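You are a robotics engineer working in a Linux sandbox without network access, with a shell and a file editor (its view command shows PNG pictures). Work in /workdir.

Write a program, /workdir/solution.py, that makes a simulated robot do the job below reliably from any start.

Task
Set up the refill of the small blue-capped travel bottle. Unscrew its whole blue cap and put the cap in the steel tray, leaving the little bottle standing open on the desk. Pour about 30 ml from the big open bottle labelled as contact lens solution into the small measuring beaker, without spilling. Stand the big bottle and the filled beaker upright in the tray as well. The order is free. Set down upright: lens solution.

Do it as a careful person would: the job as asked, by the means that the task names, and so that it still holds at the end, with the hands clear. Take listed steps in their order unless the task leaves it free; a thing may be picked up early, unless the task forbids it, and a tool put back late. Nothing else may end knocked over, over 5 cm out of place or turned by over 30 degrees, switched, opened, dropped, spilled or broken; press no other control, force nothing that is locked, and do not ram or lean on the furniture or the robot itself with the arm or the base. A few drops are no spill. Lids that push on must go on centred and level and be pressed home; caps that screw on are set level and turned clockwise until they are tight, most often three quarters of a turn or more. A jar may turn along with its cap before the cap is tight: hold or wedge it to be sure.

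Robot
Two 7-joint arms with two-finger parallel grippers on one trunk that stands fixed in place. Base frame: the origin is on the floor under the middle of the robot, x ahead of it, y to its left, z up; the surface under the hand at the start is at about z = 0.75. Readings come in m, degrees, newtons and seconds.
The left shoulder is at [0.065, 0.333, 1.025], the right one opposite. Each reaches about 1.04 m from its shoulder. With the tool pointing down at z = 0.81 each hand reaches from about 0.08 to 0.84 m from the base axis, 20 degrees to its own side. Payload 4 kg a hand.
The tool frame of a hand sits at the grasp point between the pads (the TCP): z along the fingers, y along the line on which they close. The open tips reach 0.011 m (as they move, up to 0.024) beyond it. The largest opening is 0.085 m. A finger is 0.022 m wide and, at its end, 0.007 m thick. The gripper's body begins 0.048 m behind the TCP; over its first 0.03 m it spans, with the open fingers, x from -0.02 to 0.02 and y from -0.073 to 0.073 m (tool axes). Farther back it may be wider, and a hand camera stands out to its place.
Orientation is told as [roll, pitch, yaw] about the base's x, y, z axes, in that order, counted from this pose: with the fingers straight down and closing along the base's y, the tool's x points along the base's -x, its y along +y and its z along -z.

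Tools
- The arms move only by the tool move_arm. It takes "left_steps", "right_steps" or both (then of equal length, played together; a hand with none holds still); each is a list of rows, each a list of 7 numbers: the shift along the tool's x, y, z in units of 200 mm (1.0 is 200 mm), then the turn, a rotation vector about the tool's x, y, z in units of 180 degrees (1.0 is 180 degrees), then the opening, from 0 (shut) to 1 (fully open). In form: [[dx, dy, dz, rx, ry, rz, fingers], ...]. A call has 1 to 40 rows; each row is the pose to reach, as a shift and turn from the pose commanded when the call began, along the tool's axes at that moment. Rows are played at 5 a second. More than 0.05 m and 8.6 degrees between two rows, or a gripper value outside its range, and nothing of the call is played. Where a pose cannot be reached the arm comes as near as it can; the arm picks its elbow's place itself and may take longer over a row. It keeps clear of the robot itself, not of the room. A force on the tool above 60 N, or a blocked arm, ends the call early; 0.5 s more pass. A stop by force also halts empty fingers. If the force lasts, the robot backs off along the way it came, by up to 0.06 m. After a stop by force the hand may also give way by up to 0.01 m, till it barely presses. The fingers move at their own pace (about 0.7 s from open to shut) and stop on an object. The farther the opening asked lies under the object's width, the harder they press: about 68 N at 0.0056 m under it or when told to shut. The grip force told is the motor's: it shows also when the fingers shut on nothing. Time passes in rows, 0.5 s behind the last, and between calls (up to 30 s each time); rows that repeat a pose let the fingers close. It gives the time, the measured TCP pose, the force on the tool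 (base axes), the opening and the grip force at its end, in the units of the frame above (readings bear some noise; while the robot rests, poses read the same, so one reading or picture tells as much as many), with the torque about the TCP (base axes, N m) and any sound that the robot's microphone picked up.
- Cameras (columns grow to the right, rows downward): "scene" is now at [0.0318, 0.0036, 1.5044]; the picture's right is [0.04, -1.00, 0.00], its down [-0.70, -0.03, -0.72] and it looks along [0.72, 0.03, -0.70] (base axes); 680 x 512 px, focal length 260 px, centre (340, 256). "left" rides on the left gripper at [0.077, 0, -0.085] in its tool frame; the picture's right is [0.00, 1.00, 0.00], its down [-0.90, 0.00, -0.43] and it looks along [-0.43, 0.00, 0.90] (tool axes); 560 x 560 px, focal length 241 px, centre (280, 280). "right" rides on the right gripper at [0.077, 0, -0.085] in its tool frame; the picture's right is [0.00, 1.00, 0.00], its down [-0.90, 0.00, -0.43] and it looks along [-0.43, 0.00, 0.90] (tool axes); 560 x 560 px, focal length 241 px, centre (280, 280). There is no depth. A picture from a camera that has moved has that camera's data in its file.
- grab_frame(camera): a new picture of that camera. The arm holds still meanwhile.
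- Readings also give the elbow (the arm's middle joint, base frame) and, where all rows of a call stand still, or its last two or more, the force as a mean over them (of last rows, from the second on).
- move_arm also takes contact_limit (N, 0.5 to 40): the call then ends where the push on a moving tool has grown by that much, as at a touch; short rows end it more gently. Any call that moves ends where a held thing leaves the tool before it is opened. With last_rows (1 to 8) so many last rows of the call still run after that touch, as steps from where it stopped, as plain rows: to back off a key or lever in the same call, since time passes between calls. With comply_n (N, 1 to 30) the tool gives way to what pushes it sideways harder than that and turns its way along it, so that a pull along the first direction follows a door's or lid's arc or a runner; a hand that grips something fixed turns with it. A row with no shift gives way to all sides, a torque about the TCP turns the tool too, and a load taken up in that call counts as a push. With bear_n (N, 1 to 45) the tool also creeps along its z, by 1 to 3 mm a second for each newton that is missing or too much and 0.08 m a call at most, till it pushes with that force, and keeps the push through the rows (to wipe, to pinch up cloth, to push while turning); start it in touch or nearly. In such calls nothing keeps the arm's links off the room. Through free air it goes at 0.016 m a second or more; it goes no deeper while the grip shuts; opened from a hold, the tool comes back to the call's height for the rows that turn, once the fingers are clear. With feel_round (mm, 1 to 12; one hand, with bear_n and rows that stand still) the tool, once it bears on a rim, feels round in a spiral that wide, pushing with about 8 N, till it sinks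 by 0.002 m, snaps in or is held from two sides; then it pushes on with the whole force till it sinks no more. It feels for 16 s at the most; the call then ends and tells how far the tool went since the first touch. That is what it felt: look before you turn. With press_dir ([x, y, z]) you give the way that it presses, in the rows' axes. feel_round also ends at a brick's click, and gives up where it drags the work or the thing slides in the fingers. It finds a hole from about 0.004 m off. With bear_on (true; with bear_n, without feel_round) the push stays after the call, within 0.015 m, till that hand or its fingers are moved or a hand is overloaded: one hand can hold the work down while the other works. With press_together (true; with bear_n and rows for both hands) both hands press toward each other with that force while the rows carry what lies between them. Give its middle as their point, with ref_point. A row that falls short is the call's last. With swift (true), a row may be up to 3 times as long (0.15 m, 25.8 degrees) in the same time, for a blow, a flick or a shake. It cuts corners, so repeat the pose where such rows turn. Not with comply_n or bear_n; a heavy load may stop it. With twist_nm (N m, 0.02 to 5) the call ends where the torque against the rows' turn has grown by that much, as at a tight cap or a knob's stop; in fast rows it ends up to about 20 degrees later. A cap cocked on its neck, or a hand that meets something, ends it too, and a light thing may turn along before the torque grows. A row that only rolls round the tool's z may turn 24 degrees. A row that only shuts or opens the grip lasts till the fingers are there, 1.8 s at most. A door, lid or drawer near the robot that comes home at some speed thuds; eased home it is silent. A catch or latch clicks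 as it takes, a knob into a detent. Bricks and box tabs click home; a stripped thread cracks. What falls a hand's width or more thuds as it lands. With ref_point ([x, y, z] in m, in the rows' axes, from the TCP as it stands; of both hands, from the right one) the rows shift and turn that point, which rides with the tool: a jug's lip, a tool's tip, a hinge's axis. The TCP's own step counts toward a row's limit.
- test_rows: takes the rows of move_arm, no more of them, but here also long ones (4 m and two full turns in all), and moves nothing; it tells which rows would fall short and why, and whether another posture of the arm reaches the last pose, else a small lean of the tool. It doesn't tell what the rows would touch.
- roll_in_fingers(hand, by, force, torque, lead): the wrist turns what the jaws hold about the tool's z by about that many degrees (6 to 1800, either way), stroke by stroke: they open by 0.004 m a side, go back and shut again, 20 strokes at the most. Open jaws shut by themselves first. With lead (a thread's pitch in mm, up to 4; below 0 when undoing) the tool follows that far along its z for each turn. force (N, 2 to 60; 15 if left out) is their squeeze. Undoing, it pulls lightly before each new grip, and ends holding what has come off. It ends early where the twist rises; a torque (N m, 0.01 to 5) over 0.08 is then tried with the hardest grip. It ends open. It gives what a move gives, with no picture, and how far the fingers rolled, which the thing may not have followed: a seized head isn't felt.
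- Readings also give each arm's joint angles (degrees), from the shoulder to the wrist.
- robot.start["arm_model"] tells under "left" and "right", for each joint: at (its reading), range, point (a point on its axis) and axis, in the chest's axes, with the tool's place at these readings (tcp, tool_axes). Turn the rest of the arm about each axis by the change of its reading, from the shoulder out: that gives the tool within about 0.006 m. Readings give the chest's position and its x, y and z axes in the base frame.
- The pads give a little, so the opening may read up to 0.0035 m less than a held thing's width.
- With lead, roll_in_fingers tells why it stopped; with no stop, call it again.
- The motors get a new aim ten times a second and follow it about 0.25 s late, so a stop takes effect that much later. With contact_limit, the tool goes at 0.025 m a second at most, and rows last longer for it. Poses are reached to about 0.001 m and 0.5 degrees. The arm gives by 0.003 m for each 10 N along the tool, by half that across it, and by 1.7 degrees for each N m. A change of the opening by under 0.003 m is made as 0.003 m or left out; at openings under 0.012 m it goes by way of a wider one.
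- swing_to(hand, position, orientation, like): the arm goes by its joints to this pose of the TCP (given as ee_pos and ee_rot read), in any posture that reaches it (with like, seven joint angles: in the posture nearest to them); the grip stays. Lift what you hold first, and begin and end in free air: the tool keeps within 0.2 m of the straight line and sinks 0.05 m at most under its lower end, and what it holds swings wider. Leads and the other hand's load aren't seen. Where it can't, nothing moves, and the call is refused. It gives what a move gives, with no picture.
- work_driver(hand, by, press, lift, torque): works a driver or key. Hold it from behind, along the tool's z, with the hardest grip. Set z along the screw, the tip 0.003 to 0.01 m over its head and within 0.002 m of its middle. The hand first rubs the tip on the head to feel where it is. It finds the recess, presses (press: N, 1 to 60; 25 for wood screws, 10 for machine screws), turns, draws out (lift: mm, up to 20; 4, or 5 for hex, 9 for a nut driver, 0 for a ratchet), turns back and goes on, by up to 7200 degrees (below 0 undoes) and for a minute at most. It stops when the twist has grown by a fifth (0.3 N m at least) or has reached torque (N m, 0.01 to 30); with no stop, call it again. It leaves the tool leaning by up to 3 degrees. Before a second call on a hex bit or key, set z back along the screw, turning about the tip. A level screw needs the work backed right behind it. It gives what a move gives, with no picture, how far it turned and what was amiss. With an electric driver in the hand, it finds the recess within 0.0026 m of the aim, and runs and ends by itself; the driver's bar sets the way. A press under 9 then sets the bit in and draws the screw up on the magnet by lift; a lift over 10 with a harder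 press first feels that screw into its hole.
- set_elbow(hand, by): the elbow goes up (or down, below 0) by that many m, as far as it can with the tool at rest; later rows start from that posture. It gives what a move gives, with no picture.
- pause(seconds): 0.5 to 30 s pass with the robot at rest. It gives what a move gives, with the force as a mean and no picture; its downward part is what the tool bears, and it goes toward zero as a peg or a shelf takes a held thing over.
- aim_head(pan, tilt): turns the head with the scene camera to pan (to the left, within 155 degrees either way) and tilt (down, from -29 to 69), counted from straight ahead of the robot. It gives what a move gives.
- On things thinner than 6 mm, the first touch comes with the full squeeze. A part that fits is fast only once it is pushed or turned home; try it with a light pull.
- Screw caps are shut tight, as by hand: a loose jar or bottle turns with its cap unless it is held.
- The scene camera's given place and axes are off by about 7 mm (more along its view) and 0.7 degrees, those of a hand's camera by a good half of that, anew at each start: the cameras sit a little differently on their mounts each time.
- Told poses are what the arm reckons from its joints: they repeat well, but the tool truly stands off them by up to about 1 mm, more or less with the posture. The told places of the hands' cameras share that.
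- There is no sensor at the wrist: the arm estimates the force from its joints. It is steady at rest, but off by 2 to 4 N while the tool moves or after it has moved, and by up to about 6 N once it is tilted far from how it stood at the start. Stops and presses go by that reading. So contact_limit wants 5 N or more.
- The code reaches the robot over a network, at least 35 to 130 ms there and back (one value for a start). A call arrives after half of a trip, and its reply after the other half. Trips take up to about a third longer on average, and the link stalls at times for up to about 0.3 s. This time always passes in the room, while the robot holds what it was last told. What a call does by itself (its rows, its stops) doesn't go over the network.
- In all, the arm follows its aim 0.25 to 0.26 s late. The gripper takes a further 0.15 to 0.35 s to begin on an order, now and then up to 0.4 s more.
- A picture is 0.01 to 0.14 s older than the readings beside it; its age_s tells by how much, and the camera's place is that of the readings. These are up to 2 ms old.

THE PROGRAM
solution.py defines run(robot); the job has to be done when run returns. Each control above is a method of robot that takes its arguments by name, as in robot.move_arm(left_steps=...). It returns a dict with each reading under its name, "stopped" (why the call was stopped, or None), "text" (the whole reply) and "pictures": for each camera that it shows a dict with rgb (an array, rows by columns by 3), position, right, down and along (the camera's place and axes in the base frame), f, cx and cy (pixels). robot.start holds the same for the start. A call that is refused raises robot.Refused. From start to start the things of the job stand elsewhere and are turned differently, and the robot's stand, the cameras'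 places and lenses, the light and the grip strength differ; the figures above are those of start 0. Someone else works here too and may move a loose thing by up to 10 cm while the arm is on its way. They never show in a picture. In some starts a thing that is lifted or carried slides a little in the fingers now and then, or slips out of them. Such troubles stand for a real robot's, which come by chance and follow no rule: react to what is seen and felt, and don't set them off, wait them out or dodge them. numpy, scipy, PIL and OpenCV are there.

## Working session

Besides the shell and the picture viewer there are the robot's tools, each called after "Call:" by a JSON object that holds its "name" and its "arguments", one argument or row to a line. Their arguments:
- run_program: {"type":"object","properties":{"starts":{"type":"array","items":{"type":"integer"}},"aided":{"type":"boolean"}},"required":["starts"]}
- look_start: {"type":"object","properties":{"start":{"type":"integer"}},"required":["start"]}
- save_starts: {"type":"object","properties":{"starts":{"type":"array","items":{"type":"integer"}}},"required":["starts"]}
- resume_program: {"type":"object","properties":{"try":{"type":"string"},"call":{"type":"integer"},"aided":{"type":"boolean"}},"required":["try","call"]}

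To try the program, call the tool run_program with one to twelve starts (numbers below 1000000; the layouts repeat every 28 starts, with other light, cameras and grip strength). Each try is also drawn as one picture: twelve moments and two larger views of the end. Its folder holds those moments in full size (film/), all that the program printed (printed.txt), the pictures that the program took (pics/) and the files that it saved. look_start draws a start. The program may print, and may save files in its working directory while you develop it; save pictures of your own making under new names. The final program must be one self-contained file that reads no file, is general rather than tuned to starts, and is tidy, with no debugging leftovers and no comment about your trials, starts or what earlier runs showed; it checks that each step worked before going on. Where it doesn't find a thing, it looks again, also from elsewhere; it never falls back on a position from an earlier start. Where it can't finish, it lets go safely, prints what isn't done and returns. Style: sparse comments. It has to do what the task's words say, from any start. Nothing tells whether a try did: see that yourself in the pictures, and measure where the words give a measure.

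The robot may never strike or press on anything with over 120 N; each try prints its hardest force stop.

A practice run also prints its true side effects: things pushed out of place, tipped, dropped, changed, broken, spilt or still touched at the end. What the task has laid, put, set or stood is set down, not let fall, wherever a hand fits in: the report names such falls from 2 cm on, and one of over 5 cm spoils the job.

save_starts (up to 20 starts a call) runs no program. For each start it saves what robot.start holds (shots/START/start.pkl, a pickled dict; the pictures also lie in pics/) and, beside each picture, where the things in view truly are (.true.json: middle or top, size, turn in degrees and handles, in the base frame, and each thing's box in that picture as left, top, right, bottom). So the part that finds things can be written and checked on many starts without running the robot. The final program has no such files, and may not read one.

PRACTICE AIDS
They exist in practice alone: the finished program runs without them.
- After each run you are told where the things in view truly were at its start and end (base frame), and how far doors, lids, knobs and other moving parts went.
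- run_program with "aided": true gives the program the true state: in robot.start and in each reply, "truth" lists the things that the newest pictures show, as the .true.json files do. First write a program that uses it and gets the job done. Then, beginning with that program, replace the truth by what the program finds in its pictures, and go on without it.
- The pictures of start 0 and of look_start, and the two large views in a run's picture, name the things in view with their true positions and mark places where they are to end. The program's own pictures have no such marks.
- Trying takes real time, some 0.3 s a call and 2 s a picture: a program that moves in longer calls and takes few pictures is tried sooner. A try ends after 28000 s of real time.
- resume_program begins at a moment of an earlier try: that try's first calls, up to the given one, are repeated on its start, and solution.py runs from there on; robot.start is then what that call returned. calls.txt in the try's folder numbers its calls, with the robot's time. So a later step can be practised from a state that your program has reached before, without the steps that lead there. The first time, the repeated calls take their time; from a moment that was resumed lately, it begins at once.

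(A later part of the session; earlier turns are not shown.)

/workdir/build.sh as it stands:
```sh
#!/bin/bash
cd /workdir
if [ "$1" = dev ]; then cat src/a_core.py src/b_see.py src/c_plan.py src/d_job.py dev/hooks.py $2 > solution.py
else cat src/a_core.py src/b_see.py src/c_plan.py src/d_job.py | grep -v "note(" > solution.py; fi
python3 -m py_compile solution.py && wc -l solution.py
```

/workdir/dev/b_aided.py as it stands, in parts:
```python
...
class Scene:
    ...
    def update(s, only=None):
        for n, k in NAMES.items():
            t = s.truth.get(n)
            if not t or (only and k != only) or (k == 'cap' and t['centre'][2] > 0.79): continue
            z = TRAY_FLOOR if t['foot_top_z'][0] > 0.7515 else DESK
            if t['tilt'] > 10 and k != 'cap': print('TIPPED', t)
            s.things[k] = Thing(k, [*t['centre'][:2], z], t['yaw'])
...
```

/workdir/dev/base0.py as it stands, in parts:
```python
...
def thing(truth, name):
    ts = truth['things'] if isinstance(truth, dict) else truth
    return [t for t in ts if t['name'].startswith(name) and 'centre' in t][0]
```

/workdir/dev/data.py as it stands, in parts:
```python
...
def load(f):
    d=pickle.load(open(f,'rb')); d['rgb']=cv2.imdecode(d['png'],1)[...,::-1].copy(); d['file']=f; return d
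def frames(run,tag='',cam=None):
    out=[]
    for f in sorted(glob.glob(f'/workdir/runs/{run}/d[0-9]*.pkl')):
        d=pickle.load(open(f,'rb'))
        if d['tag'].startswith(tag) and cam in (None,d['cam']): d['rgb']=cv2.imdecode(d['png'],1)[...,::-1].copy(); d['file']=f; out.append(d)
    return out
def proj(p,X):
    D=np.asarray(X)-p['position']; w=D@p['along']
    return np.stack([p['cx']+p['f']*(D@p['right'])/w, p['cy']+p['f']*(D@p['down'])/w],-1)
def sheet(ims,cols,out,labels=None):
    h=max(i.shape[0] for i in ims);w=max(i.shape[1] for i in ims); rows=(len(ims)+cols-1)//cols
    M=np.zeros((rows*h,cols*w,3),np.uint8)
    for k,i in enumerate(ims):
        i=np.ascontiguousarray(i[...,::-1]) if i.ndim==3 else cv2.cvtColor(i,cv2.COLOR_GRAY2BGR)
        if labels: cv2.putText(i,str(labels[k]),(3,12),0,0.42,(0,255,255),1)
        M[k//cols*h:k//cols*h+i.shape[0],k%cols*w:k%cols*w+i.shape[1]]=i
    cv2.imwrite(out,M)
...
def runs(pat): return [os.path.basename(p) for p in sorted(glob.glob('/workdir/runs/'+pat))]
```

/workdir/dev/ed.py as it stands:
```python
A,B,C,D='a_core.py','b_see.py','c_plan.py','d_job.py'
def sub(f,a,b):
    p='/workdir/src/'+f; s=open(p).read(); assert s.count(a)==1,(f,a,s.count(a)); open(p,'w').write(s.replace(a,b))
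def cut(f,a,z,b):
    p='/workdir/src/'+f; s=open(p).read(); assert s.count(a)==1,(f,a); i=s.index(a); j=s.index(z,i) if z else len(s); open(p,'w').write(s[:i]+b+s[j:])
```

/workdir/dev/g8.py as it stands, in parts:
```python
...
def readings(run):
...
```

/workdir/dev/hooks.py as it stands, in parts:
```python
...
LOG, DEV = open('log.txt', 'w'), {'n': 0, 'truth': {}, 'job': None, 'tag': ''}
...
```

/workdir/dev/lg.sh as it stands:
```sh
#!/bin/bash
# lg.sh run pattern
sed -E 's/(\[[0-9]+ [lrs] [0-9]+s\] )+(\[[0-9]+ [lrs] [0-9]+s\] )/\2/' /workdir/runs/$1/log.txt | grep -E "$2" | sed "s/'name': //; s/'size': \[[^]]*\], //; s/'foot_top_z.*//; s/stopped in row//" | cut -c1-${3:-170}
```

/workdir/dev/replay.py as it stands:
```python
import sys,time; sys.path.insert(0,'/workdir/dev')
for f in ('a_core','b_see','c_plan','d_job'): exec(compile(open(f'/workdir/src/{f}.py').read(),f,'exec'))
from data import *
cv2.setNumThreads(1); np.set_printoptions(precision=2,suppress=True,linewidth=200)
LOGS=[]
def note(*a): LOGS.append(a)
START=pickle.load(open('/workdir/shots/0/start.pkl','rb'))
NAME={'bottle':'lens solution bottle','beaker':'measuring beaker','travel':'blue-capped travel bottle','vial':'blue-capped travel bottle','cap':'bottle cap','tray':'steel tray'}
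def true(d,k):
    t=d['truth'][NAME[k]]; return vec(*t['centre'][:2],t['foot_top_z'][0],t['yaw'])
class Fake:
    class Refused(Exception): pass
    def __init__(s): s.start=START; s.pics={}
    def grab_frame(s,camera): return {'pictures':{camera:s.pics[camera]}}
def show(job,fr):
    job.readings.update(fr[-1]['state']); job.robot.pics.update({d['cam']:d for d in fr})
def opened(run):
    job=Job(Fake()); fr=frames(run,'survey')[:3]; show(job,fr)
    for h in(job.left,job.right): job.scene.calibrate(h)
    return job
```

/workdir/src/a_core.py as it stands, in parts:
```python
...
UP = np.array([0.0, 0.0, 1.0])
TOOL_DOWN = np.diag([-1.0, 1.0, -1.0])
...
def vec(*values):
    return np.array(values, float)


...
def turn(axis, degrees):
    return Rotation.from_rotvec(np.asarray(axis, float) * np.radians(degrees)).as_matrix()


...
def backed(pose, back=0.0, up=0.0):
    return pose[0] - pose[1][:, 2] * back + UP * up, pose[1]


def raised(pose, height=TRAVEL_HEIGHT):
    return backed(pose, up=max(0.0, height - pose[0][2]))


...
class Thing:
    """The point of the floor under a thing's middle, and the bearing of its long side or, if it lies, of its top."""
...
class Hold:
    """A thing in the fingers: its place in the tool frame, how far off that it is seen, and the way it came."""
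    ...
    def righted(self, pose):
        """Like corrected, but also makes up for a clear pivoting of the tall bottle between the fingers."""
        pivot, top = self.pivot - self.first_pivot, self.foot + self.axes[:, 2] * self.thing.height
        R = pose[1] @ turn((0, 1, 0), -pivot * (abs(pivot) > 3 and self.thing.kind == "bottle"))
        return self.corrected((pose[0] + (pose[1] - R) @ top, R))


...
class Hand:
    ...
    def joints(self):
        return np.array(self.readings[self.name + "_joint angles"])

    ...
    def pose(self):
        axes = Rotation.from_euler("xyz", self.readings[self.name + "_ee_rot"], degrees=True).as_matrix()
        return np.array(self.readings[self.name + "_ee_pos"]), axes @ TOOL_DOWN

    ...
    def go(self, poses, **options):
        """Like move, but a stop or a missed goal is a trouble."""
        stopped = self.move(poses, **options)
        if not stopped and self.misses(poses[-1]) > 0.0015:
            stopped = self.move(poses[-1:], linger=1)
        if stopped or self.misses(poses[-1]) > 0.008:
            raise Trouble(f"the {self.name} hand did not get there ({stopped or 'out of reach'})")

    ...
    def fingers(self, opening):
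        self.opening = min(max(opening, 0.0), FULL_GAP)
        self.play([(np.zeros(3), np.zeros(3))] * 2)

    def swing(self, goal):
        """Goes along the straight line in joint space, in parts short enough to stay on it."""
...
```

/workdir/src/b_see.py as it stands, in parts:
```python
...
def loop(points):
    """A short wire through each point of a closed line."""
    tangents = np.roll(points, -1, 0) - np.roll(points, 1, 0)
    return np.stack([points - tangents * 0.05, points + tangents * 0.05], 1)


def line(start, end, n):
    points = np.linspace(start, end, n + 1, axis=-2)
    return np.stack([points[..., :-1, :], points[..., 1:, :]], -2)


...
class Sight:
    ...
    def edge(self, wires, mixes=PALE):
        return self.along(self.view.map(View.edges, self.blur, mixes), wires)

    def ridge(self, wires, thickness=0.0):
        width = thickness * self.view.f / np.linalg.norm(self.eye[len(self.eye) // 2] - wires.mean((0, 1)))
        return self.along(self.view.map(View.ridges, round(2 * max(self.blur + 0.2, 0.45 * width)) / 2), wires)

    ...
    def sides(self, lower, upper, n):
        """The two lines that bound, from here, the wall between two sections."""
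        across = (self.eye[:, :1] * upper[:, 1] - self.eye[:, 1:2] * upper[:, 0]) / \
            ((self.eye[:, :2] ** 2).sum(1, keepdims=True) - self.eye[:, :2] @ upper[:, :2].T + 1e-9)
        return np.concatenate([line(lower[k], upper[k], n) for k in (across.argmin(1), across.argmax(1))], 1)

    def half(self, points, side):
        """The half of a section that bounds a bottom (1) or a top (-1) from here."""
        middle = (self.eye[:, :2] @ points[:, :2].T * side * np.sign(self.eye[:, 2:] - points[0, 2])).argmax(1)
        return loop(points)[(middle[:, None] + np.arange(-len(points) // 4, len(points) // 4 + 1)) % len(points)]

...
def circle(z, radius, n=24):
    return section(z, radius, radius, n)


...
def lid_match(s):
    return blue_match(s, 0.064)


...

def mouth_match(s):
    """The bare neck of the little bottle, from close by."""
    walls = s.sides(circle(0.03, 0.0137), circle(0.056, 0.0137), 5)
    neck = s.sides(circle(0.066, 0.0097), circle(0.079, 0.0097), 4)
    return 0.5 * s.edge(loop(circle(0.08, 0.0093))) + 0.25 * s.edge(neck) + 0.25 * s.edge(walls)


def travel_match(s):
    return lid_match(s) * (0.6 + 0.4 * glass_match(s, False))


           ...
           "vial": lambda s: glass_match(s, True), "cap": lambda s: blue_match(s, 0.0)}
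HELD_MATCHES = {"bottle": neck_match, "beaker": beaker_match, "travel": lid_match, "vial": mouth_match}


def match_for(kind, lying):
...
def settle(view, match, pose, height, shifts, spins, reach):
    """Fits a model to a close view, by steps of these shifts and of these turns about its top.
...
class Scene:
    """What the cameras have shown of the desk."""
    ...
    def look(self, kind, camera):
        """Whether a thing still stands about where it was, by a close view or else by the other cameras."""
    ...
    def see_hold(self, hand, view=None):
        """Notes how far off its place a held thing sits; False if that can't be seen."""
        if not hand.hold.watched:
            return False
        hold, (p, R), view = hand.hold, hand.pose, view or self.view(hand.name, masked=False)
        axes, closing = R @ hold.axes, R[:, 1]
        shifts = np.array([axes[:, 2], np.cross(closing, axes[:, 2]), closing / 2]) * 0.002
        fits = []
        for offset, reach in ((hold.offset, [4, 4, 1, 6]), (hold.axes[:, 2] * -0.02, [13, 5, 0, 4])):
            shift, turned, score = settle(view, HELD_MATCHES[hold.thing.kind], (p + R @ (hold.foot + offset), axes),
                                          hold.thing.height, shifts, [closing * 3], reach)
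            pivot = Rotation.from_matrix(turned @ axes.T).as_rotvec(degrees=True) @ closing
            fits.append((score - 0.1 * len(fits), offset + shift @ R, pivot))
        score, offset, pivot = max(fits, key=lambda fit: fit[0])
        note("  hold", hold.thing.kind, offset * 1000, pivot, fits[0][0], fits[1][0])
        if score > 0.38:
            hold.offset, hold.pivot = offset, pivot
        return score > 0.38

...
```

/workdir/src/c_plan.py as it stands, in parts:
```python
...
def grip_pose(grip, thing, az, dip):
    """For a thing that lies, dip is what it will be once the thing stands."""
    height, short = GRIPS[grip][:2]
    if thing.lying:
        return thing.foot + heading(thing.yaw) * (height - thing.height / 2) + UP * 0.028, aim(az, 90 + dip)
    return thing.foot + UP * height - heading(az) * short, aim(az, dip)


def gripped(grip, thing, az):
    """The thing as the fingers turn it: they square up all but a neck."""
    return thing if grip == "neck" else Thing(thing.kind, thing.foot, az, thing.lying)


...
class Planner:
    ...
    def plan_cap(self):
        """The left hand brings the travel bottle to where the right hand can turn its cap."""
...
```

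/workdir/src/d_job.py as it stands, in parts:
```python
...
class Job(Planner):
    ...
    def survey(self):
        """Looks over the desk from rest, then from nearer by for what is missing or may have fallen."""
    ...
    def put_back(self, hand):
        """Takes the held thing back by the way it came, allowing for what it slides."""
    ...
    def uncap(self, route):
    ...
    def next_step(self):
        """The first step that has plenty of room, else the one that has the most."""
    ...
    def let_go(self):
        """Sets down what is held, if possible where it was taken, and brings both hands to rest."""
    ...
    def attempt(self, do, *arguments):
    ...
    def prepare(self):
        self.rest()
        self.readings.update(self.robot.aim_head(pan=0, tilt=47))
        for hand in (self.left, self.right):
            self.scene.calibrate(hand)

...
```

```bash
cd /workdir/dev; cat > slide.py <<'EOF'

# dev only: grips the little bottle askew, as if it had slid, and has it put back
def run(robot):
    job = Job(robot); job.prepare(); job.survey(); left = job.left
    route = job.plan_cap()
    if not route or route.cost > 6:
        for _ in range(2):
            r, what, do = job.next_step()
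            if do == job.uncap: route = r; break
            job.attempt(do, r); job.survey()
        else: route = job.plan_cap()
    def skewed(kind, cases):
        left.fingers(0.06); left.swing(route.joints[0]); left.go(route.poses[1:3])
        for pivot, up in cases:
            if not job.scene.look(kind, 'left'): note('LOST'); break
            nominal = grip_pose('travel', job.things[kind], route.az, route.dip)
            p, R = grip_pose('travel', job.things[kind], route.az, route.dip + pivot); real = p + UP * up, R
            left.go([backed(real, 0.05), real], stride=0.008); left.fingers(0.0)
            left.hold = Hold(gripped('travel', job.things[kind], route.az), nominal, 0.06, True)
            true = Hold(gripped('travel', job.things[kind], route.az), real, 0.06)
            top = lambda h: h.foot + h.axes[:, 2] * h.thing.height
            note('CASE', kind, pivot, up, (top(true) - top(left.hold)) * 1000)
            DEV['truth']['case'] = dict(pivot=pivot, offset=top(true) - top(left.hold))
            a = backed(nominal, up=0.046); b = a[0] + vec(-0.1, 0.0, 0.0) + UP * 0.02, turn(UP, -25) @ a[1]
            left.go([backed(real, up=0.046), a, b], stride=0.02); left.hold.trail += [a, b]
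            job.scene.see_hold(left)
            job.put_back(left)
            left.go([backed(left.pose, 0.06), backed(nominal, 0.06)], stride=0.015)
            job.scene.look(kind, 'left'); note('  truth', DEV['truth']['blue-capped travel bottle']['centre'])
        left.go([backed(left.pose, 0.06), raised(backed(left.pose, 0.06))]); DEV['truth'].pop('case', None)
    try:
        skewed('travel', [(10, 0.002), (20, 0.006), (-7, 0.004), (30, 0.004)])
        job.survey(); route = job.plan_cap(); job.uncap(route)
        skewed('vial', [(0, 0.012), (10, 0.002), (20, 0.008), (-8, 0.004), (30, 0.004), (38, 0.012)])
    except Trouble as t: note('TROUBLE', t); job.let_go()
EOF
cat > n4.py <<'EOF'
exec(open('/workdir/dev/replay.py').read())
job=Job(Fake())
def trial(d,prior=None):
    job.readings.update(d['state']); h=d['holds']['left']; hand=job.left; job.scene.mounts=d['mounts']
    hand.hold=Hold(Thing(h['kind'],(0,0,0)),hand.pose,0.06,True); hand.hold.foot,hand.hold.axes=h['foot'],h['axes']
    if prior: hand.hold.offset,hand.hold.pivot=prior
    job.robot.pics['left']=d; LOGS.clear(); t0=time.time(); job.scene.see_hold(hand); n=LOGS[-1]
    return n,time.time()-t0
if __name__=='__main__':
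  for run in [r for p in sys.argv[2:] for r in runs(p)]:
    out=[]
    for d in frames(run,'see_hold'):
        if d['cam']=='left' and d['holds'].get('left',{}).get('kind')==sys.argv[1]:
            n,t=trial(d); c=d['truth'].get('case')
            out.append('%s#%s(%.0f,%.0f p%.0f s%.2f/%.2f)'%('\n   T(%.0f,%.0f p%d) '%(c['offset'][0]*1000,c['offset'][2]*1000,c['pivot']) if c else '',d['file'][-7:-4],n[2][0],n[2][2],n[3],n[4],n[5]))
    print(run,' '.join(out),'%.2fs'%t,flush=True)
EOF
python3 - <<'EOF'
from ed import *
cut(B,'def mouth_match(s):','def travel_match','''def body_match(s):
    """The body of the little bottle as it shows between the fingers."""
    foot, shoulder = circle(0.0005, 0.0135), circle(0.056, 0.0137)
    return 0.5 * s.edge(s.half(foot, 1)[:, 2:-2]) + 0.25 * s.edge(s.sides(foot, shoulder, 7)[:, [0, 1, 2, 7, 8, 9]]) + \\
        0.25 * s.edge(s.half(shoulder, 1))


def mouth_match(s):
    """The rim of the bare neck is a thin dark line."""
    return -s.ridge(loop(circle(0.08, 0.0095)))


''')
sub(B,'''HELD_MATCHES = {"bottle": neck_match, "beaker": beaker_match, "travel": lid_match, "vial": mouth_match}''',
'''HELD_MATCHES = {"bottle": neck_match, "beaker": beaker_match,
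                "travel": lambda s: 0.6 * lid_match(s) + 0.4 * body_match(s),
                "vial": lambda s: 0.6 * mouth_match(s) + 0.6 * body_match(s)}''')
EOF
python3 n4.py vial '039_*'; python3 n4.py travel '039_*' 034_start5
```

```text
039_start137 #018(-2,6 p-3 s0.69/0.47) #019(-5,8 p-3 s0.72/0.51) #020(-2,-3 p11 s0.68/0.57) #021(-6,9 p-3 s0.87/0.77) #022(0,-6 p4 s0.83/0.55) 0.20s
039_start144 #041(-1,8 p-3 s0.78/0.68) #042(3,-9 p3 s0.67/0.60) #043(-5,0 p1 s0.72/0.62) #044(-2,-4 p14 s0.62/0.61) #045(3,-5 p0 s0.78/0.68) 0.24s
039_start145 #017(-6,0 p2 s0.55/0.48) #018(-6,-2 p3 s0.74/0.64) #019(1,-0 p-2 s0.87/0.54) 0.23s
039_start146 #018(-4,6 p-1 s0.70/0.55) #019(3,-6 p3 s0.74/0.64) #020(-0,-6 p3 s0.74/0.64) #021(0,-5 p1 s0.80/0.70) #022(2,-2 p-1 s0.85/0.75) 0.23s
039_start137 #007(-1,-0 p-0 s1.10/1.00) #008(0,0 p0 s1.08/0.98) #009(0,0 p-0 s1.12/1.02) #010(0,0 p-0 s1.03/0.93) #011(0,0 p-0 s1.01/0.91) #012(-0,2 p-1 s0.99/0.89) #013(-1,2 p-1 s0.91/0.81) #014(0,0 p-0 s0.96/0.86) 0.33s
039_start144 #030(-0,3 p-2 s1.06/0.96) #031(0,4 p-2 s1.04/0.94) #032(0,4 p-2 s1.01/0.91) #033(0,4 p-1 s0.99/0.89) #034(0,4 p-2 s0.99/0.89) #035(0,4 p-1 s0.97/0.87) #036(0,4 p-1 s0.96/0.86) #037(0,4 p-1 s0.95/0.85) 0.43s
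039_start145 #007(-2,2 p-2 s1.05/0.95) #008(1,-1 p-1 s1.04/0.94) #009(-0,0 p-2 s0.98/0.88) #010(0,-0 p-1 s0.99/0.89) #011(-0,-0 p-1 s0.86/0.76) #012(0,-0 p-1 s0.86/0.76) #013(-0,0 p-2 s0.87/0.77) 0.43s
039_start146 #007(0,-1 p0 s1.02/0.92) #008(0,2 p0 s1.02/0.92) #009(0,3 p0 s1.08/0.98) #010(0,2 p0 s1.04/0.94) #011(0,1 p0 s1.01/0.91) #012(0,2 p0 s1.00/0.90) #013(-0,3 p-1 s0.94/0.84) #014(-0,3 p-1 s0.96/0.86) 0.33s
034_start5 #007(-1,2 p-1 s1.03/0.93) #008(-0,-0 p-1 s1.00/0.90) #009(2,-4 p0 s0.94/0.84) #010(-0,-0 p-1 s0.97/0.87) #011(-0,-1 p-1 s1.02/0.92) #042(-0,2 p-0 s1.11/1.01) #043(0,5 p-1 s1.10/1.00) #044(-0,6 p-1 s1.06/0.96) #045(0,4 p0 s1.02/0.92) #046(-0,6 p-1 s1.01/0.91) #047(0,6 p-1 s0.91/0.81) #048(0,6 p-1 s0.90/0.80) #049(0,3 p0 s0.91/0.81) 0.39s
```

```bash
cd /workdir/dev; python3 - <<'EOF'
from ed import *
sub(B,'''        fits = []
        for offset, reach in ((hold.offset, [4, 4, 1, 6]), (hold.axes[:, 2] * -0.02, [13, 5, 0, 4])):
            shift, turned, score = settle(view, HELD_MATCHES[hold.thing.kind], (p + R @ (hold.foot + offset), axes),
                                          hold.thing.height, shifts, [closing * 3], reach)
''','''        hinge, searches = hold.thing.height, [(hold.offset, [4, 4, 1, 6]), (hold.axes[:, 2] * -0.02, [13, 5, 0, 4])]
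        if hold.thing.kind in ("travel", "vial"):
            hinge, searches = -hold.foot @ hold.axes[:, 2], [(hold.axes[:, 2] * -0.008, [8, 0, 1, 14])]
        fits = []
        for offset, reach in searches:
            shift, turned, score = settle(view, HELD_MATCHES[hold.thing.kind], (p + R @ (hold.foot + offset), axes),
                                          hinge, shifts, [closing * 3], reach)
            shift += (turned - axes)[:, 2] * (hold.thing.height - hinge)
''')
sub(B,'fits[0][0], fits[1][0])','fits[0][0], fits[-1][0])')
sub(A,'''        """Like corrected, but also makes up for a clear pivoting of the tall bottle between the fingers."""
        pivot, top = self.pivot - self.first_pivot, self.foot + self.axes[:, 2] * self.thing.height
        R = pose[1] @ turn((0, 1, 0), -pivot * (abs(pivot) > 3 and self.thing.kind == "bottle"))
''','''        """Like corrected, but also makes up for a clear pivoting of a bottle between the fingers."""
        pivot, top = self.pivot - self.first_pivot, self.foot + self.axes[:, 2] * self.thing.height
        R = pose[1] @ turn((0, 1, 0), -max(pivot, -10) * (abs(pivot) > 3 and self.thing.kind != "beaker"))
''')
EOF
python3 n4.py vial '039_*'; python3 n4.py travel '039_*' 034_start5
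```

```text
039_start137 #018(-23,4 p7 s0.52/0.52) #019(-24,4 p8 s0.60/0.60) #020(-24,3 p9 s0.66/0.66) #021(2,-1 p-1 s0.86/0.86) #022(-25,-1 p12 s0.66/0.66) 0.17s
039_start144 #041(-6,-16 p24 s0.83/0.83) #042(-20,-0 p9 s0.53/0.53) #043(-25,4 p9 s0.56/0.56) #044(-20,1 p9 s0.55/0.55) #045(-16,4 p5 s0.61/0.61) 0.16s
039_start145 #017(-11,-1 p5 s0.54/0.54) #018(-7,-1 p3 s0.74/0.74) #019(0,0 p-2 s0.88/0.88) 0.17s
039_start146 #018(-13,2 p5 s0.70/0.70) #019(-5,2 p2 s0.60/0.60) #020(2,-1 p-1 s0.75/0.75) #021(2,-1 p-1 s0.85/0.85) #022(2,-2 p-1 s0.84/0.84) 0.17s
039_start137 #007(-1,0 p-0 s1.11/1.11) #008(0,0 p0 s1.08/1.08) #009(-0,1 p-1 s1.12/1.12) #010(0,1 p-0 s1.04/1.04) #011(-0,1 p-1 s1.01/1.01) #012(-0,1 p-1 s0.99/0.99) #013(-0,1 p-1 s0.92/0.92) #014(-0,1 p-1 s0.97/0.97) 0.27s
039_start144 #030(0,2 p-1 s1.06/1.06) #031(1,2 p-1 s1.04/1.04) #032(1,3 p-1 s1.01/1.01) #033(1,3 p-1 s0.99/0.99) #034(1,3 p-1 s0.99/0.99) #035(1,3 p-1 s0.96/0.96) #036(1,3 p-0 s0.96/0.96) #037(1,3 p-0 s0.94/0.94) 0.25s
039_start145 #007(-2,2 p-1 s1.05/1.05) #008(-0,1 p-2 s1.05/1.05) #009(-0,1 p-2 s0.98/0.98) #010(0,-0 p-1 s0.99/0.99) #011(0,0 p-1 s0.86/0.86) #012(0,-0 p-1 s0.86/0.86) #013(0,-0 p-1 s0.86/0.86) 0.22s
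039_start146 #007(0,-1 p0 s1.02/1.02) #008(0,2 p0 s1.02/1.02) #009(0,3 p0 s1.08/1.08) #010(0,2 p0 s1.04/1.04) #011(0,2 p-0 s1.02/1.02) #012(0,2 p-0 s1.00/1.00) #013(-0,3 p-1 s0.94/0.94) #014(-0,3 p-1 s0.95/0.95) 0.26s
034_start5 #007(-1,2 p-1 s1.03/1.03) #008(-0,-0 p-1 s1.00/1.00) #009(-0,-0 p-1 s0.96/0.96) #010(0,-1 p-1 s0.98/0.98) #011(0,-1 p-1 s1.02/1.02) #042(-1,2 p-0 s1.11/1.11) #043(4,1 p0 s0.99/0.99) #044(3,1 p0 s0.97/0.97) #045(3,0 p0 s0.97/0.97) #046(3,1 p0 s0.92/0.92) #047(3,1 p0 s0.84/0.84) #048(1,3 p0 s0.88/0.88) #049(3,1 p-0 s0.85/0.85) 0.26s
```

```bash
cd /workdir; cat > dev/cheat.py <<'EOF'

_see_hold = Scene.see_hold
def _cheat(s, hand, view=None):
    seen = _see_hold(s, hand, view); c = DEV['truth'].get('case')
    if hand.hold.thing.kind == 'vial':
        hand.hold.offset, hand.hold.pivot = (c['offset'], c['pivot']) if c else (np.zeros(3), hand.hold.first_pivot)
    return seen
Scene.see_hold = _cheat
EOF
./build.sh dev "dev/slide.py dev/cheat.py"
```

```text
1722 solution.py
```

Call:
{"name": "run_program", "arguments": {
  "starts": [146,136,140,147],
  "aided": true
}}

```text
start 146: the program crashed; ended at 164 s after 73 calls; force stops 0; side effects: travel tipped; travel was pushed out of place; picture: runs/040_start146/film.png
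truly, at the start (base frame, m): blue-capped travel bottle middle [0.829, 0.116, 0.79], turned -80.0 degrees; steel tray top [0.47, 0.02, 0.753], turned -92.0 degrees; lens solution bottle middle [0.791, -0.06, 0.856], turned -59.0 degrees; measuring beaker middle [0.647, 0.324, 0.781], turned 89.0 degrees; funnel middle [0.65, 0.529, 0.781], turned -50.0 degrees; steel tray middle [0.47, 0.02, 0.759], turned -90.0 degrees
truly, at the end (base frame, m): blue-capped travel bottle middle [0.838, 0.122, 0.764], turned -95.0 degrees; steel tray top [0.47, 0.02, 0.753], turned -92.0 degrees; lens solution bottle middle [0.791, -0.06, 0.856], turned -59.0 degrees; measuring beaker middle [0.647, 0.324, 0.781], turned 89.0 degrees
truly, parts that move: blue flip lid turns from 0 (shut) to 150 (open) degrees: -0 at the start, -0 to -0 on the way, -0 at the end; pump head slides from 0 (shut) to 13 (open) mm: -0 at the start, -0 to -0 on the way, -0 at the end
Traceback (most recent call last):
  File "solution.py", line 1712, in run
    job.survey(); route = job.plan_cap(); job.uncap(route)
                                          ~~~~~~~~~^^^^^^^
  File "solution.py", line 1491, in uncap
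    left, right, station = self.left, self.right, route.station
                                                  ^^^^^^^^^^^^^
AttributeError: 'NoneType' object has no attribute 'station'

start 136: the program ran to its end; ended at 407 s after 215 calls; force stops 0; side effects: travel tipped; travel was pushed out of place; picture: runs/040_start136/film.png
truly, at the start (base frame, m): blue-capped travel bottle middle [0.829, 0.161, 0.79], turned -80.0 degrees; steel tray top [0.47, 0.065, 0.753], turned -92.0 degrees; lens solution bottle middle [0.769, -0.011, 0.856], turned -12.0 degrees; measuring beaker middle [0.806, 0.298, 0.781], turned -122.0 degrees; steel tray middle [0.47, 0.065, 0.759], turned -90.0 degrees; funnel middle [0.65, 0.529, 0.781], turned -50.0 degrees
truly, at the end (base frame, m): blue-capped travel bottle middle [0.868, 0.155, 0.764], turned -101.0 degrees; steel tray top [0.47, 0.065, 0.753], turned -92.0 degrees; lens solution bottle middle [0.769, -0.011, 0.856], turned -12.0 degrees; measuring beaker middle [0.806, 0.298, 0.781], turned -122.0 degrees
truly, parts that move: blue flip lid turns from 0 (shut) to 150 (open) degrees: -0 at the start, -0 to -0 on the way, -0 at the end; pump head slides from 0 (shut) to 13 (open) mm: -0 at the start, -0 to -0 on the way, -0 at the end; pink flip lid turns from 0 (shut) to 150 (open) degrees: -0 at the start, -0 to -0 on the way, -0 at the end

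start 140: the program crashed; ended at 212 s after 99 calls; force stops 0; side effects: travel tipped; travel was pushed out of place; picture: runs/040_start140/film.png
truly, at the start (base frame, m): blue-capped travel bottle middle [0.829, 0.208, 0.79], turned -80.0 degrees; steel tray top [0.47, 0.112, 0.753], turned -92.0 degrees; lens solution bottle middle [0.571, -0.085, 0.856], turned 100.0 degrees; measuring beaker middle [0.77, 0.393, 0.781], turned 45.0 degrees; steel tray middle [0.47, 0.112, 0.759], turned -90.0 degrees; funnel middle [0.65, 0.529, 0.781], turned -50.0 degrees; lens case lid middle [0.5, 0.77, 0.777], turned -90.0 degrees
truly, at the end (base frame, m): blue-capped travel bottle middle [0.797, 0.197, 0.764], turned -103.0 degrees; steel tray top [0.47, 0.112, 0.753], turned -92.0 degrees; lens solution bottle middle [0.571, -0.085, 0.856], turned 100.0 degrees; measuring beaker middle [0.77, 0.393, 0.781], turned 45.0 degrees
truly, parts that move: blue flip lid turns from 0 (shut) to 150 (open) degrees: -0 at the start, -0 to -0 on the way, -0 at the end; pump head slides from 0 (shut) to 13 (open) mm: -0 at the start, -0 to -0 on the way, -0 at the end; pink flip lid turns from 0 (shut) to 150 (open) degrees: -0 at the start, -0 to -0 on the way, -0 at the end
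Traceback (most recent call last):
  File "solution.py", line 1712, in run
    job.survey(); route = job.plan_cap(); job.uncap(route)
                                          ~~~~~~~~~^^^^^^^
  File "solution.py", line 1491, in uncap
    left, right, station = self.left, self.right, route.station
                                                  ^^^^^^^^^^^^^
AttributeError: 'NoneType' object has no attribute 'station'

start 147: the program ran to its end; ended at 481 s after 268 calls; force stops 0; side effects: none; picture: runs/040_start147/film.png
truly, at the start (base frame, m): blue-capped travel bottle middle [0.829, 0.128, 0.79], turned -80.0 degrees; steel tray top [0.47, 0.033, 0.753], turned -92.0 degrees; lens solution bottle middle [0.692, -0.118, 0.856], turned -71.0 degrees; measuring beaker middle [0.632, 0.179, 0.781], turned -32.0 degrees; steel tray middle [0.47, 0.033, 0.759], turned -90.0 degrees
truly, at the end (base frame, m): blue-capped travel bottle middle [0.832, 0.123, 0.79], turned -84.0 degrees; steel tray top [0.47, 0.033, 0.753], turned -92.0 degrees; lens solution bottle middle [0.692, -0.118, 0.856], turned -71.0 degrees; measuring beaker middle [0.632, 0.179, 0.781], turned -32.0 degrees; pump head middle [0.796, -0.145, 0.764], slid to -0.0 (shut 0.0, open 0.013); steel tray middle [0.47, 0.033, 0.759], turned -90.0 degrees; screw pump middle [0.778, -0.277, 0.767], turned 173.0 degrees; blue flip lid middle [0.427, -0.048, 0.776], turned to -0.0 degrees (shut 0.0, open 150.0); curtain middle [0.995, -0.022, 1.253], its own corners [[1.062, 0.3, 0.74], [1.062, -0.475, 0.74], [0.995, -0.473, 2.1], [0.991, 0.429, 2.1]], 5% lying open
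truly, parts that move: blue flip lid turns from 0 (shut) to 150 (open) degrees: -0 at the start, -0 to -0 on the way, -0 at the end; pump head slides from 0 (shut) to 13 (open) mm: -0 at the start, -0 to -0 on the way, -0 at the end; pink flip lid turns from 0 (shut) to 150 (open) degrees: -0 at the start, -0 to -0 on the way, -0 at the end
```

```bash
cd /workdir; for s in 146 140 136 147; do echo == $s; bash dev/lg.sh 040_start$s "CASE|hold|down|look|TROUBLE|LOST|truth" 110 | sed 's/(left hand): the force on the tool changed by as much//' | sed -E 's/ +/ /g' | awk '{printf "%s%s", (/CASE/?"\n":" | "), $0}' | sed 's/hold travel//g; s/hold vial//g; s/look travel/look/g; s/look vial/look/g'; echo; done
```

```text
== 146
 | [5 l 61s] look [0.001 0.002 0. ] 1.193
CASE travel 10 0.002 [-5.002 0. -7.79 ] | [6 l 68s]  [-4.783 -0.125 -9.904] 10.125 1.024 1.024 | [7 l 70s]  [-5.372 -0. -9.534] 9.75 1.063 1.063 | [8 l 72s]  [ -5.178 0.125 -13.64 ] 15.375 0.934 0.934 | down 7 [ 0. -0. 0.004] [0.1, -0.7, 0.3] 0.028 | [9 l 81s] look [-0.005 0.002 0. ] 1.233 |  truth [0.824, 0.118, 0.79] | [10 l 81s] look [0. 0. 0.] 1.236
CASE travel 20 0.006 [-12.5 0. -12.933] | [11 l 90s]  [-20.014 -2.375 -2.468] 9.75 0.606 0.606 | [12 l 91s]  [-18.685 -2.375 -9.169] 15.0 0.626 0.626 | [13 l 94s]  [-14.792 2.375 -30.066] 39.0 0.673 0.673 | down 5 [0. 0. 0.009] [-0.5, -0.2, 1.2] 0.027 | [14 l 104s] look [-0.012 0.012 0. ] 0.429 |  truth [0.838, 0.122, 0.764] | [17 l 104s] look [-0.009 0.011 0. ] 0.422 | LOST
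== 140
 | [5 l 63s] look [0. 0. 0.] 1.181
CASE travel 10 0.002 [-5.002 0. -7.79 ] | [6 l 70s]  [-6.031 -0.5 -7.325] 9.75 1.014 1.014 | [7 l 72s]  [-5.62 -0.5 -8.71] 10.125 1.014 1.014 | [8 l 74s]  [-6. -0.5 -7.72] 10.125 0.996 0.996 | down 10 (left hand): the force on the tool changed by as muc [ 0.001 0. -0.001] [-1.4, 0.6, 1.5] 0.028 | [9 l 83s] look [-0.001 0. 0. ] 1.21 |  truth [0.829, 0.208, 0.79] | [10 l 83s] look [0. 0. 0.] 1.187
CASE travel 20 0.006 [-12.5 0. -12.933] | [11 l 91s]  [-11.821 0.125 -12.461] 19.125 0.971 0.971 | [12 l 94s]  [-11.923 -0.125 -12.69 ] 19.125 0.955 0.955 | [13 l 96s]  [-11.582 0. -13.48 ] 19.5 0.998 0.998 | down 9 [0. 0. 0.001] [-1.7, 1.1, 3.1] 0.028 | [14 l 105s] look [-0. 0.001 0. ] 1.193 |  truth [0.829, 0.209, 0.79] | [15 l 105s] look [-0. 0. 0.] 1.188
CASE travel -7 0.004 [-2.431 0. 7.687] | [16 l 112s]  [-3.166 -0.5 9.508] -7.875 1.015 1.015 | [17 l 114s]  [-3.061 -0.375 9.626] -7.5 1.006 1.006 | [18 l 117s]  [-3.521 -0.375 9.94 ] -7.875 1.033 1.033 | down 10 (left hand): the force on the tool changed by as muc [ 0.001 0.001 -0.001] [-2.3, 1.0, 3.7] 0.028 | [19 l 125s] look [0. 0.001 0. ] 1.184 |  truth [0.828, 0.21, 0.79] | [20 l 125s] look [-0.002 0.001 0. ] 1.172
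CASE travel 30 0.004 [-16.724 0. -21.093] | [21 l 135s]  [-12.966 0.5 -26.508] 36.0 0.794 0.794 | [22 l 138s]  [-12.966 0.375 -26.508] 36.0 0.797 0.797 | [23 l 140s]  [-24.96 2. -7.153] 18.0 0.717 0.717 | down [ 0. -0. -0.01] [-2.0, 0.4, 2.1] 0.028 | [24 l 148s] look [-0.009 -0.016 0. ] 0.053 |  truth [0.797, 0.197, 0.764]
== 136
 | [5 l 58s] look [-0.002 0.001 0. ] 1.224
CASE travel 10 0.002 [-5.002 0. -7.79 ] | [6 l 65s]  [-5.695 0. -7.035] 10.125 1.118 1.118 | [7 l 67s]  [-5.923 -0. -6.933] 10.125 1.099 1.099 | [8 l 69s]  [-6.081 -0.125 -6.208] 9.75 1.118 1.118 | down 9 [ 0.001 0. -0.001] [0.4, 1.9, 3.0] 0.028 | [9 l 78s] look [0.001 0. 0. ] 1.201 |  truth [0.829, 0.16, 0.79] | [10 l 78s] look [ 0.001 -0. 0. ] 1.187
CASE travel 20 0.006 [-12.5 0. -12.933] | [11 l 87s]  [-12.011 -0.375 -16.93 ] 21.0 0.978 0.978 | [12 l 89s]  [-12.24 -0.25 -16.828] 21.0 1.041 1.041 | [13 l 92s]  [-12.24 -0.25 -16.828] 21.0 1.074 1.074 | down 9 [ 0.001 -0. 0.003] [1.1, 1.9, 3.0] 0.028 | [14 l 101s] look [ 0.001 -0.001 0. ] 1.212 |  truth [0.831, 0.159, 0.79] | [15 l 101s] look [0. 0. 0.] 1.215
CASE travel -7 0.004 [-2.431 0. 7.687] | [16 l 109s]  [-2.684 0. 8.746] -7.875 1.053 1.053 | [17 l 111s]  [-2.555 0. 8.306] -7.5 1.046 1.046 | [18 l 113s]  [-2.91 -0.25 8.737] -7.5 1.032 1.032 | down 9 [ 0. 0. -0.001] [0.1, 3.1, 2.3] 0.028 | [19 l 122s] look [-0. 0. 0.] 1.221 |  truth [0.831, 0.159, 0.79] | [20 l 122s] look [-0. 0. 0.] 1.198
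CASE travel 30 0.004 [-16.724 0. -21.093] | [21 l 132s]  [-26.505 -1.125 -10.12 ] 19.5 0.692 0.692 | [22 l 134s]  [-26.505 -1.125 -10.12 ] 19.5 0.713 0.713 | [23 l 136s]  [-26.505 -1.125 -10.12 ] 19.5 0.745 0.745 | down [ 0. 0. -0.01] [-0.5, 1.1, 3.8] 0.028 | [24 l 145s] look [ 0.017 -0.004 0. ] 1.18 |  truth [0.846, 0.155, 0.79] | [28 l 175s] look [ 0.001 -0.001 0. ] 1.203 | [29 l 176s] look [-0.001 -0. 0. ] 1.21 | [30 l 182s]  [-0.517 -0.25 0.07 ] -0.375 1.111 1.111 | [31 l 183s]  [-0.087 -0. 0.422] -0.375 1.083 1.083 | [32 l 186s]  [ 0.065 0.125 -0.467] -0.375 1.115 1.115 | [33 l 188s]  [-0.405 0.25 0.947] -0.75 1.02 1.02 | [34 l 191s]  [-0.102 0. -0.228] 0.0 1.042 1.042 | [35 l 193s]  [-0.405 0.125 0.947] -0.75 1.051 1.051 | [36 l 195s]  [-0.405 0.25 0.947] -0.75 1.031 1.031 | [37 l 209s]  [-0.303 0.375 1.175] -0.75 1.032 1.032 | cap down 2.617 | down 7 (right hand): the force on the tool changed by as muc [0. 0. 0.003] [0.7, -0.3, 0.1] 0.025 | [40 r 303s] look cap [0. 0.001 0. ] 1.056 | [41 l 319s]  [ 2.22 0. -1.772] -0.375 0.818 0.818 | [42 l 321s]  [-5.041 -0.5 -1.342] 3.0 0.753 0.753 | [43 l 324s]  [ 0.855 -0. -2.372] 0.75 0.784 0.784 | [44 l 326s]  [-6.308 -0.375 0.081] 2.625 0.739 0.739 | [45 l 328s]  [-6.562 -0.625 0.741] 2.625 0.859 0.859 | down 9 [ 0. 0. -0.] [0.7, 3.8, 2.0] 0.027 | [46 l 337s] look [0.001 0. 0. ] 0.976 | [47 l 346s] look [-0.001 0.001 0. ] 1.014
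CASE vial 0 0.012 [-10.963 0. 4.881] | [48 l 355s]  [-18.096 -0.25 4.989] 3.0 0.783 0.783 | [49 l 356s]  [-18.448 -0.25 6.008] 2.625 0.797 0.797 | [50 l 358s]  [-9.99 -0.125 2.764] 0.375 0.956 0.956 | down 9 [0.001 0. 0.001] [0.9, 3.2, 3.4] 0.027 | [51 l 366s] look [ 0.003 -0.001 0. ] 0.951 |  truth [0.848, 0.156, 0.79] | [52 l 366s] look [-0.001 0. 0. ] 0.947
CASE vial 10 0.002 [-4.157 0. -6.266] | [53 l 376s]  [-16.002 -0.25 -1.76 ] 11.625 0.793 0.793 | [54 l 378s]  [-7.538 0.625 -5.037] 9.375 0.818 0.818 | [55 l 380s]  [-15.13 0.5 -2.73] 12.0 0.749 0.749 | down 9 [0.001 0. 0.001] [-0.2, 3.1, 2.1] 0.027 | [56 l 390s] look [-0.001 -0. 0. ] 0.949 |  truth [0.847, 0.155, 0.79] | [57 l 390s] look [0. 0. 0.] 0.958
CASE vial 20 0.008 [-11.996 0. -8.665] | TROUBLE the left hand did not get there ( 4 (left hand): the held thing left the tool; the commanded pose is n
== 147
 | [5 l 56s] look [ 0.006 -0.005 0. ] 1.23
CASE travel 10 0.002 [-5.002 0. -7.79 ] | [6 l 63s]  [-5.061 0.125 -8.685] 10.125 1.023 1.023 | [7 l 65s]  [-5.188 0.125 -8.355] 10.125 1.052 1.052 | [8 l 67s]  [-5.219 0.25 -7.96 ] 9.75 1.042 1.042 | down 10 (left hand): the force on the tool changed by as muc [0.001 0. 0. ] [-3.5, 0.7, -0.5] 0.028 | [9 l 76s] look [0.001 0.001 0. ] 1.209 |  truth [0.83, 0.128, 0.79] | [10 l 76s] look [0. 0. 0.] 1.225
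CASE travel 20 0.006 [-12.5 0. -12.933] | [11 l 84s]  [-11.8 0.125 -14.201] 18.375 0.949 0.949 | [12 l 87s]  [-11.8 0.125 -14.201] 18.375 0.93 0.93 | [13 l 89s]  [-12.51 0. -13.338] 18.375 0.914 0.914 | down 10 (left hand): the force on the tool changed by as muc [ 0.001 -0. 0. ] [-1.9, -0.2, 0.1] 0.028 | [14 l 98s] look [0.003 0.001 0. ] 1.214 |  truth [0.833, 0.129, 0.79] | [15 l 98s] look [0. 0.001 0. ] 1.199
CASE travel -7 0.004 [-2.431 0. 7.687] | [16 l 106s]  [-3.215 -0. 8.052] -7.5 1.014 1.014 | [17 l 107s]  [-3.215 0. 8.052] -7.5 1.04 1.04 | [18 l 110s]  [-3.215 -0. 8.052] -7.5 1.022 1.022 | down 10 (left hand): the force on the tool changed by as muc [ 0.001 -0. -0.001] [-5.0, -0.2, 1.1] 0.028 | [19 l 120s] look [0.001 0. 0. ] 1.226 |  truth [0.834, 0.13, 0.79] | [20 l 120s] look [0. 0. 0.] 1.23
CASE travel 30 0.004 [-16.724 0. -21.093] | [21 l 129s]  [-16.597 2.125 -24.93 ] 36.375 0.708 0.708 | [22 l 132s]  [-15.511 -0.375 -24.887] 34.125 0.792 0.792 | [23 l 135s]  [-15.609 -1.25 -24.615] 34.5 0.835 0.835 | down 7 [ 0. -0.001 0.004] [-1.1, -0.2, 2.5] 0.028 | [24 l 143s] look [-0.005 -0.004 0. ] 1.203 |  truth [0.829, 0.125, 0.79] | [28 l 180s] look [ 0.007 -0.006 0. ] 1.256 | [29 l 181s] look [-0. 0. 0.] 1.232 | [30 l 186s]  [-0.58 0.25 -0.063] -0.75 1.089 1.089 | [31 l 188s]  [ 0.166 -0.125 -0.238] -0.375 1.061 1.061 | [32 l 191s]  [ 0.521 0. -0.67 ] -0.375 1.042 1.042 | [33 l 194s]  [ 0.521 0. -0.67 ] -0.375 1.034 1.034 | [34 l 196s]  [ 0.166 -0.125 -0.238] -0.375 0.983 0.983 | [35 l 200s]  [-0.049 0.125 0.515] -0.75 0.979 0.979 | [36 l 201s]  [-0.278 0.125 0.617] -0.75 1.003 1.003 | [37 l 214s]  [-0.176 0.125 0.845] -0.75 1.005 1.005 | cap down 2.532 | down 7 (right hand): the force on the tool changed by as muc [ 0.001 -0. 0.003] [1.3, 0.8, 2.6] 0.025 | [40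 r 305s] look cap [0.003 0.005 0. ] 0.999 | [41 l 321s]  [-1.464 0.25 4.201] -2.625 0.534 0.534 | [42 l 323s]  [-6.872 -0.875 1.813] 1.5 0.665 0.665 | [43 l 325s]  [-24.852 1.125 3.89 ] 9.0 0.643 0.643 | [44 l 328s]  [-24.142 -0.625 3.027] 9.0 0.737 0.737 | [45 l 331s]  [-26.321 -1.875 5.4 ] 8.625 0.584 0.584 | down 9 [-0. -0. 0.] [-3.4, 0.1, 1.1] 0.028 | [46 l 340s] look [0.001 0. 0. ] 1.005 | [47 l 347s] look [0. 0. 0.] 1.03
CASE vial 0 0.012 [-10.963 0. 4.881] | [48 l 354s]  [-14.881 -0.625 4.079] 0.75 0.812 0.812 | [49 l 355s]  [-15.008 -0.625 4.409] 0.75 0.764 0.764 | [50 l 358s]  [-8.298 -0.25 -3.056] 9.375 0.616 0.616 | down 8 [ 0.001 -0. 0.001] [-4.2, -0.4, 1.4] 0.027 | [51 l 366s] look [ 0.001 -0.001 0. ] 1.001 |  truth [0.83, 0.124, 0.79] | [52 l 366s] look [0. 0. 0.] 1.028
CASE vial 10 0.002 [-4.157 0. -6.266] | [53 l 373s]  [-13.456 0. -5.117] 12.0 0.675 0.675 | [54 l 374s]  [-13.57 -0.125 0.97 ] 9.0 0.852 0.852 | [55 l 377s]  [-14.893 -0.375 -2.049] 12.375 0.797 0.797 | down 10 (left hand): the force on the tool changed by as muc [ 0.001 -0. -0.001] [-2.5, 0.7, 1.7] 0.027 | [56 l 385s] look [ 0.001 -0. 0. ] 1.012 |  truth [0.831, 0.124, 0.79] | [57 l 385s] look [0. 0. 0.] 1.012
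CASE vial 20 0.008 [-11.996 0. -8.665] | [58 l 393s]  [-13.935 -0.125 -5.53 ] 16.125 0.663 0.663 | [59 l 395s]  [-14.38 -0.5 -23.465] 37.5 0.613 0.613 | [60 l 398s]  [-12.929 -0.875 -10.222] 18.0 0.7 0.7 | down 10 (left hand): the force on the tool changed by as muc [ 0.001 0.001 -0.001] [-2.8, 0.0, 1.8] 0.028 | [61 l 406s] look [0. 0.001 0. ] 1.01 |  truth [0.831, 0.124, 0.79] | [62 l 406s] look [0.001 0. 0. ] 0.988
CASE vial -8 0.004 [-2.794 0. 7.253] | [63 l 414s]  [-8.891 -0.25 13.319] -10.875 0.671 0.671 | [64 l 415s]  [-14.967 0. 18.249] -11.25 0.774 0.774 | [65 l 419s]  [-13.892 -0.625 -8.698] 18.0 0.695 0.695 | down 10 (left hand): the force on the tool changed by as muc [ 0. -0. 0.] [-4.7, -1.8, 1.2] 0.027 | [66 l 429s] look [-0.002 0. 0. ] 0.983 |  truth [0.83, 0.125, 0.79] | [67 l 429s] look [0. 0. 0.] 1.009
CASE vial 30 0.004 [-13.466 0. -17.07 ] | [68 l 437s]  [-22.019 1.125 -3.788] 15.375 0.661 0.661 | [69 l 440s]  [-14.422 -0.5 -18.683] 34.125 0.766 0.766 | [70 l 442s]  [-14.565 -0.375 -18.606] 34.5 0.741 0.741 | down 9 [ 0.001 -0. 0. ] [-1.5, 1.7, 0.6] 0.028 | [71 l 452s] look [ 0.001 -0.001 0. ] 0.992 |  truth [0.831, 0.124, 0.79] | [72 l 452s] look [ 0.001 -0. 0. ] 1.0
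CASE vial 38 0.012 [-21.363 0. -13.911] | [73 l 462s]  [-14.69 -0.5 -21.75] 36.375 0.944 0.944 | [74 l 466s]  [-14.437 -0.5 -22.411] 36.375 0.892 0.892 | [75 l 469s]  [-14.918 -0.375 -21.649] 36.375 0.91 0.91 | down 9 [ 0.001 -0. -0.001] [-1.3, -0.3, 1.3] 0.027 | [76 l 478s] look [-0.001 -0.001 0. ] 0.999 |  truth [0.832, 0.123, 0.79]
```

```bash
cd /workdir/dev; cat > n5.py <<'EOF'
exec(open('/workdir/dev/replay.py').read())
ims=[];lab=[]
for s,ns in ((146,(6,8,11,13)),(140,(21,23)),(136,(21,48,53)),(147,(43,50,53,58,59,63,65,68,73))):
    for n in ns:
        d=load(f'/workdir/runs/040_start{s}/d{n:03d}.pkl')
        st=d['state']; p=np.array(st['left_ee_pos']); R=Rotation.from_euler('xyz',st['left_ee_rot'],degrees=True).as_matrix()@TOOL_DOWN
        h=d['holds']['left']; d2=dict(d,position=p+R@d['mounts']['left']); c=d['truth'].get('case',dict(pivot=0,offset=np.zeros(3)))
        H=0.09 if h['kind']=='travel' else 0.08
        axes=turn((0,1,0),c['pivot'])@h['axes']; foot=h['foot']+h['axes'][:,2]*H+c['offset']-axes[:,2]*H
        im=cv2.resize(d['rgb'][230:450,200:360],None,fx=2,fy=2,interpolation=cv2.INTER_CUBIC).copy()
        for (z,r),col in zip(((H,0.0095 if H<.085 else 0.0115),(0.056,0.0137),(0.001,0.0137)),((255,0,0),(0,255,0),(255,255,0))):
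            for u,v in proj(d2,p+(foot+circle(z,r,12)@axes.T)@R.T): cv2.circle(im,(int((u-200)*2),int((v-230)*2)),1,col,-1)
        ims.append(im); lab.append(f'{s} #{n} p{c["pivot"]}')
sheet(ims[:18],6,'/workdir/v/a.png',lab)
EOF
python3 n5.py
```

```text
(no output)
```

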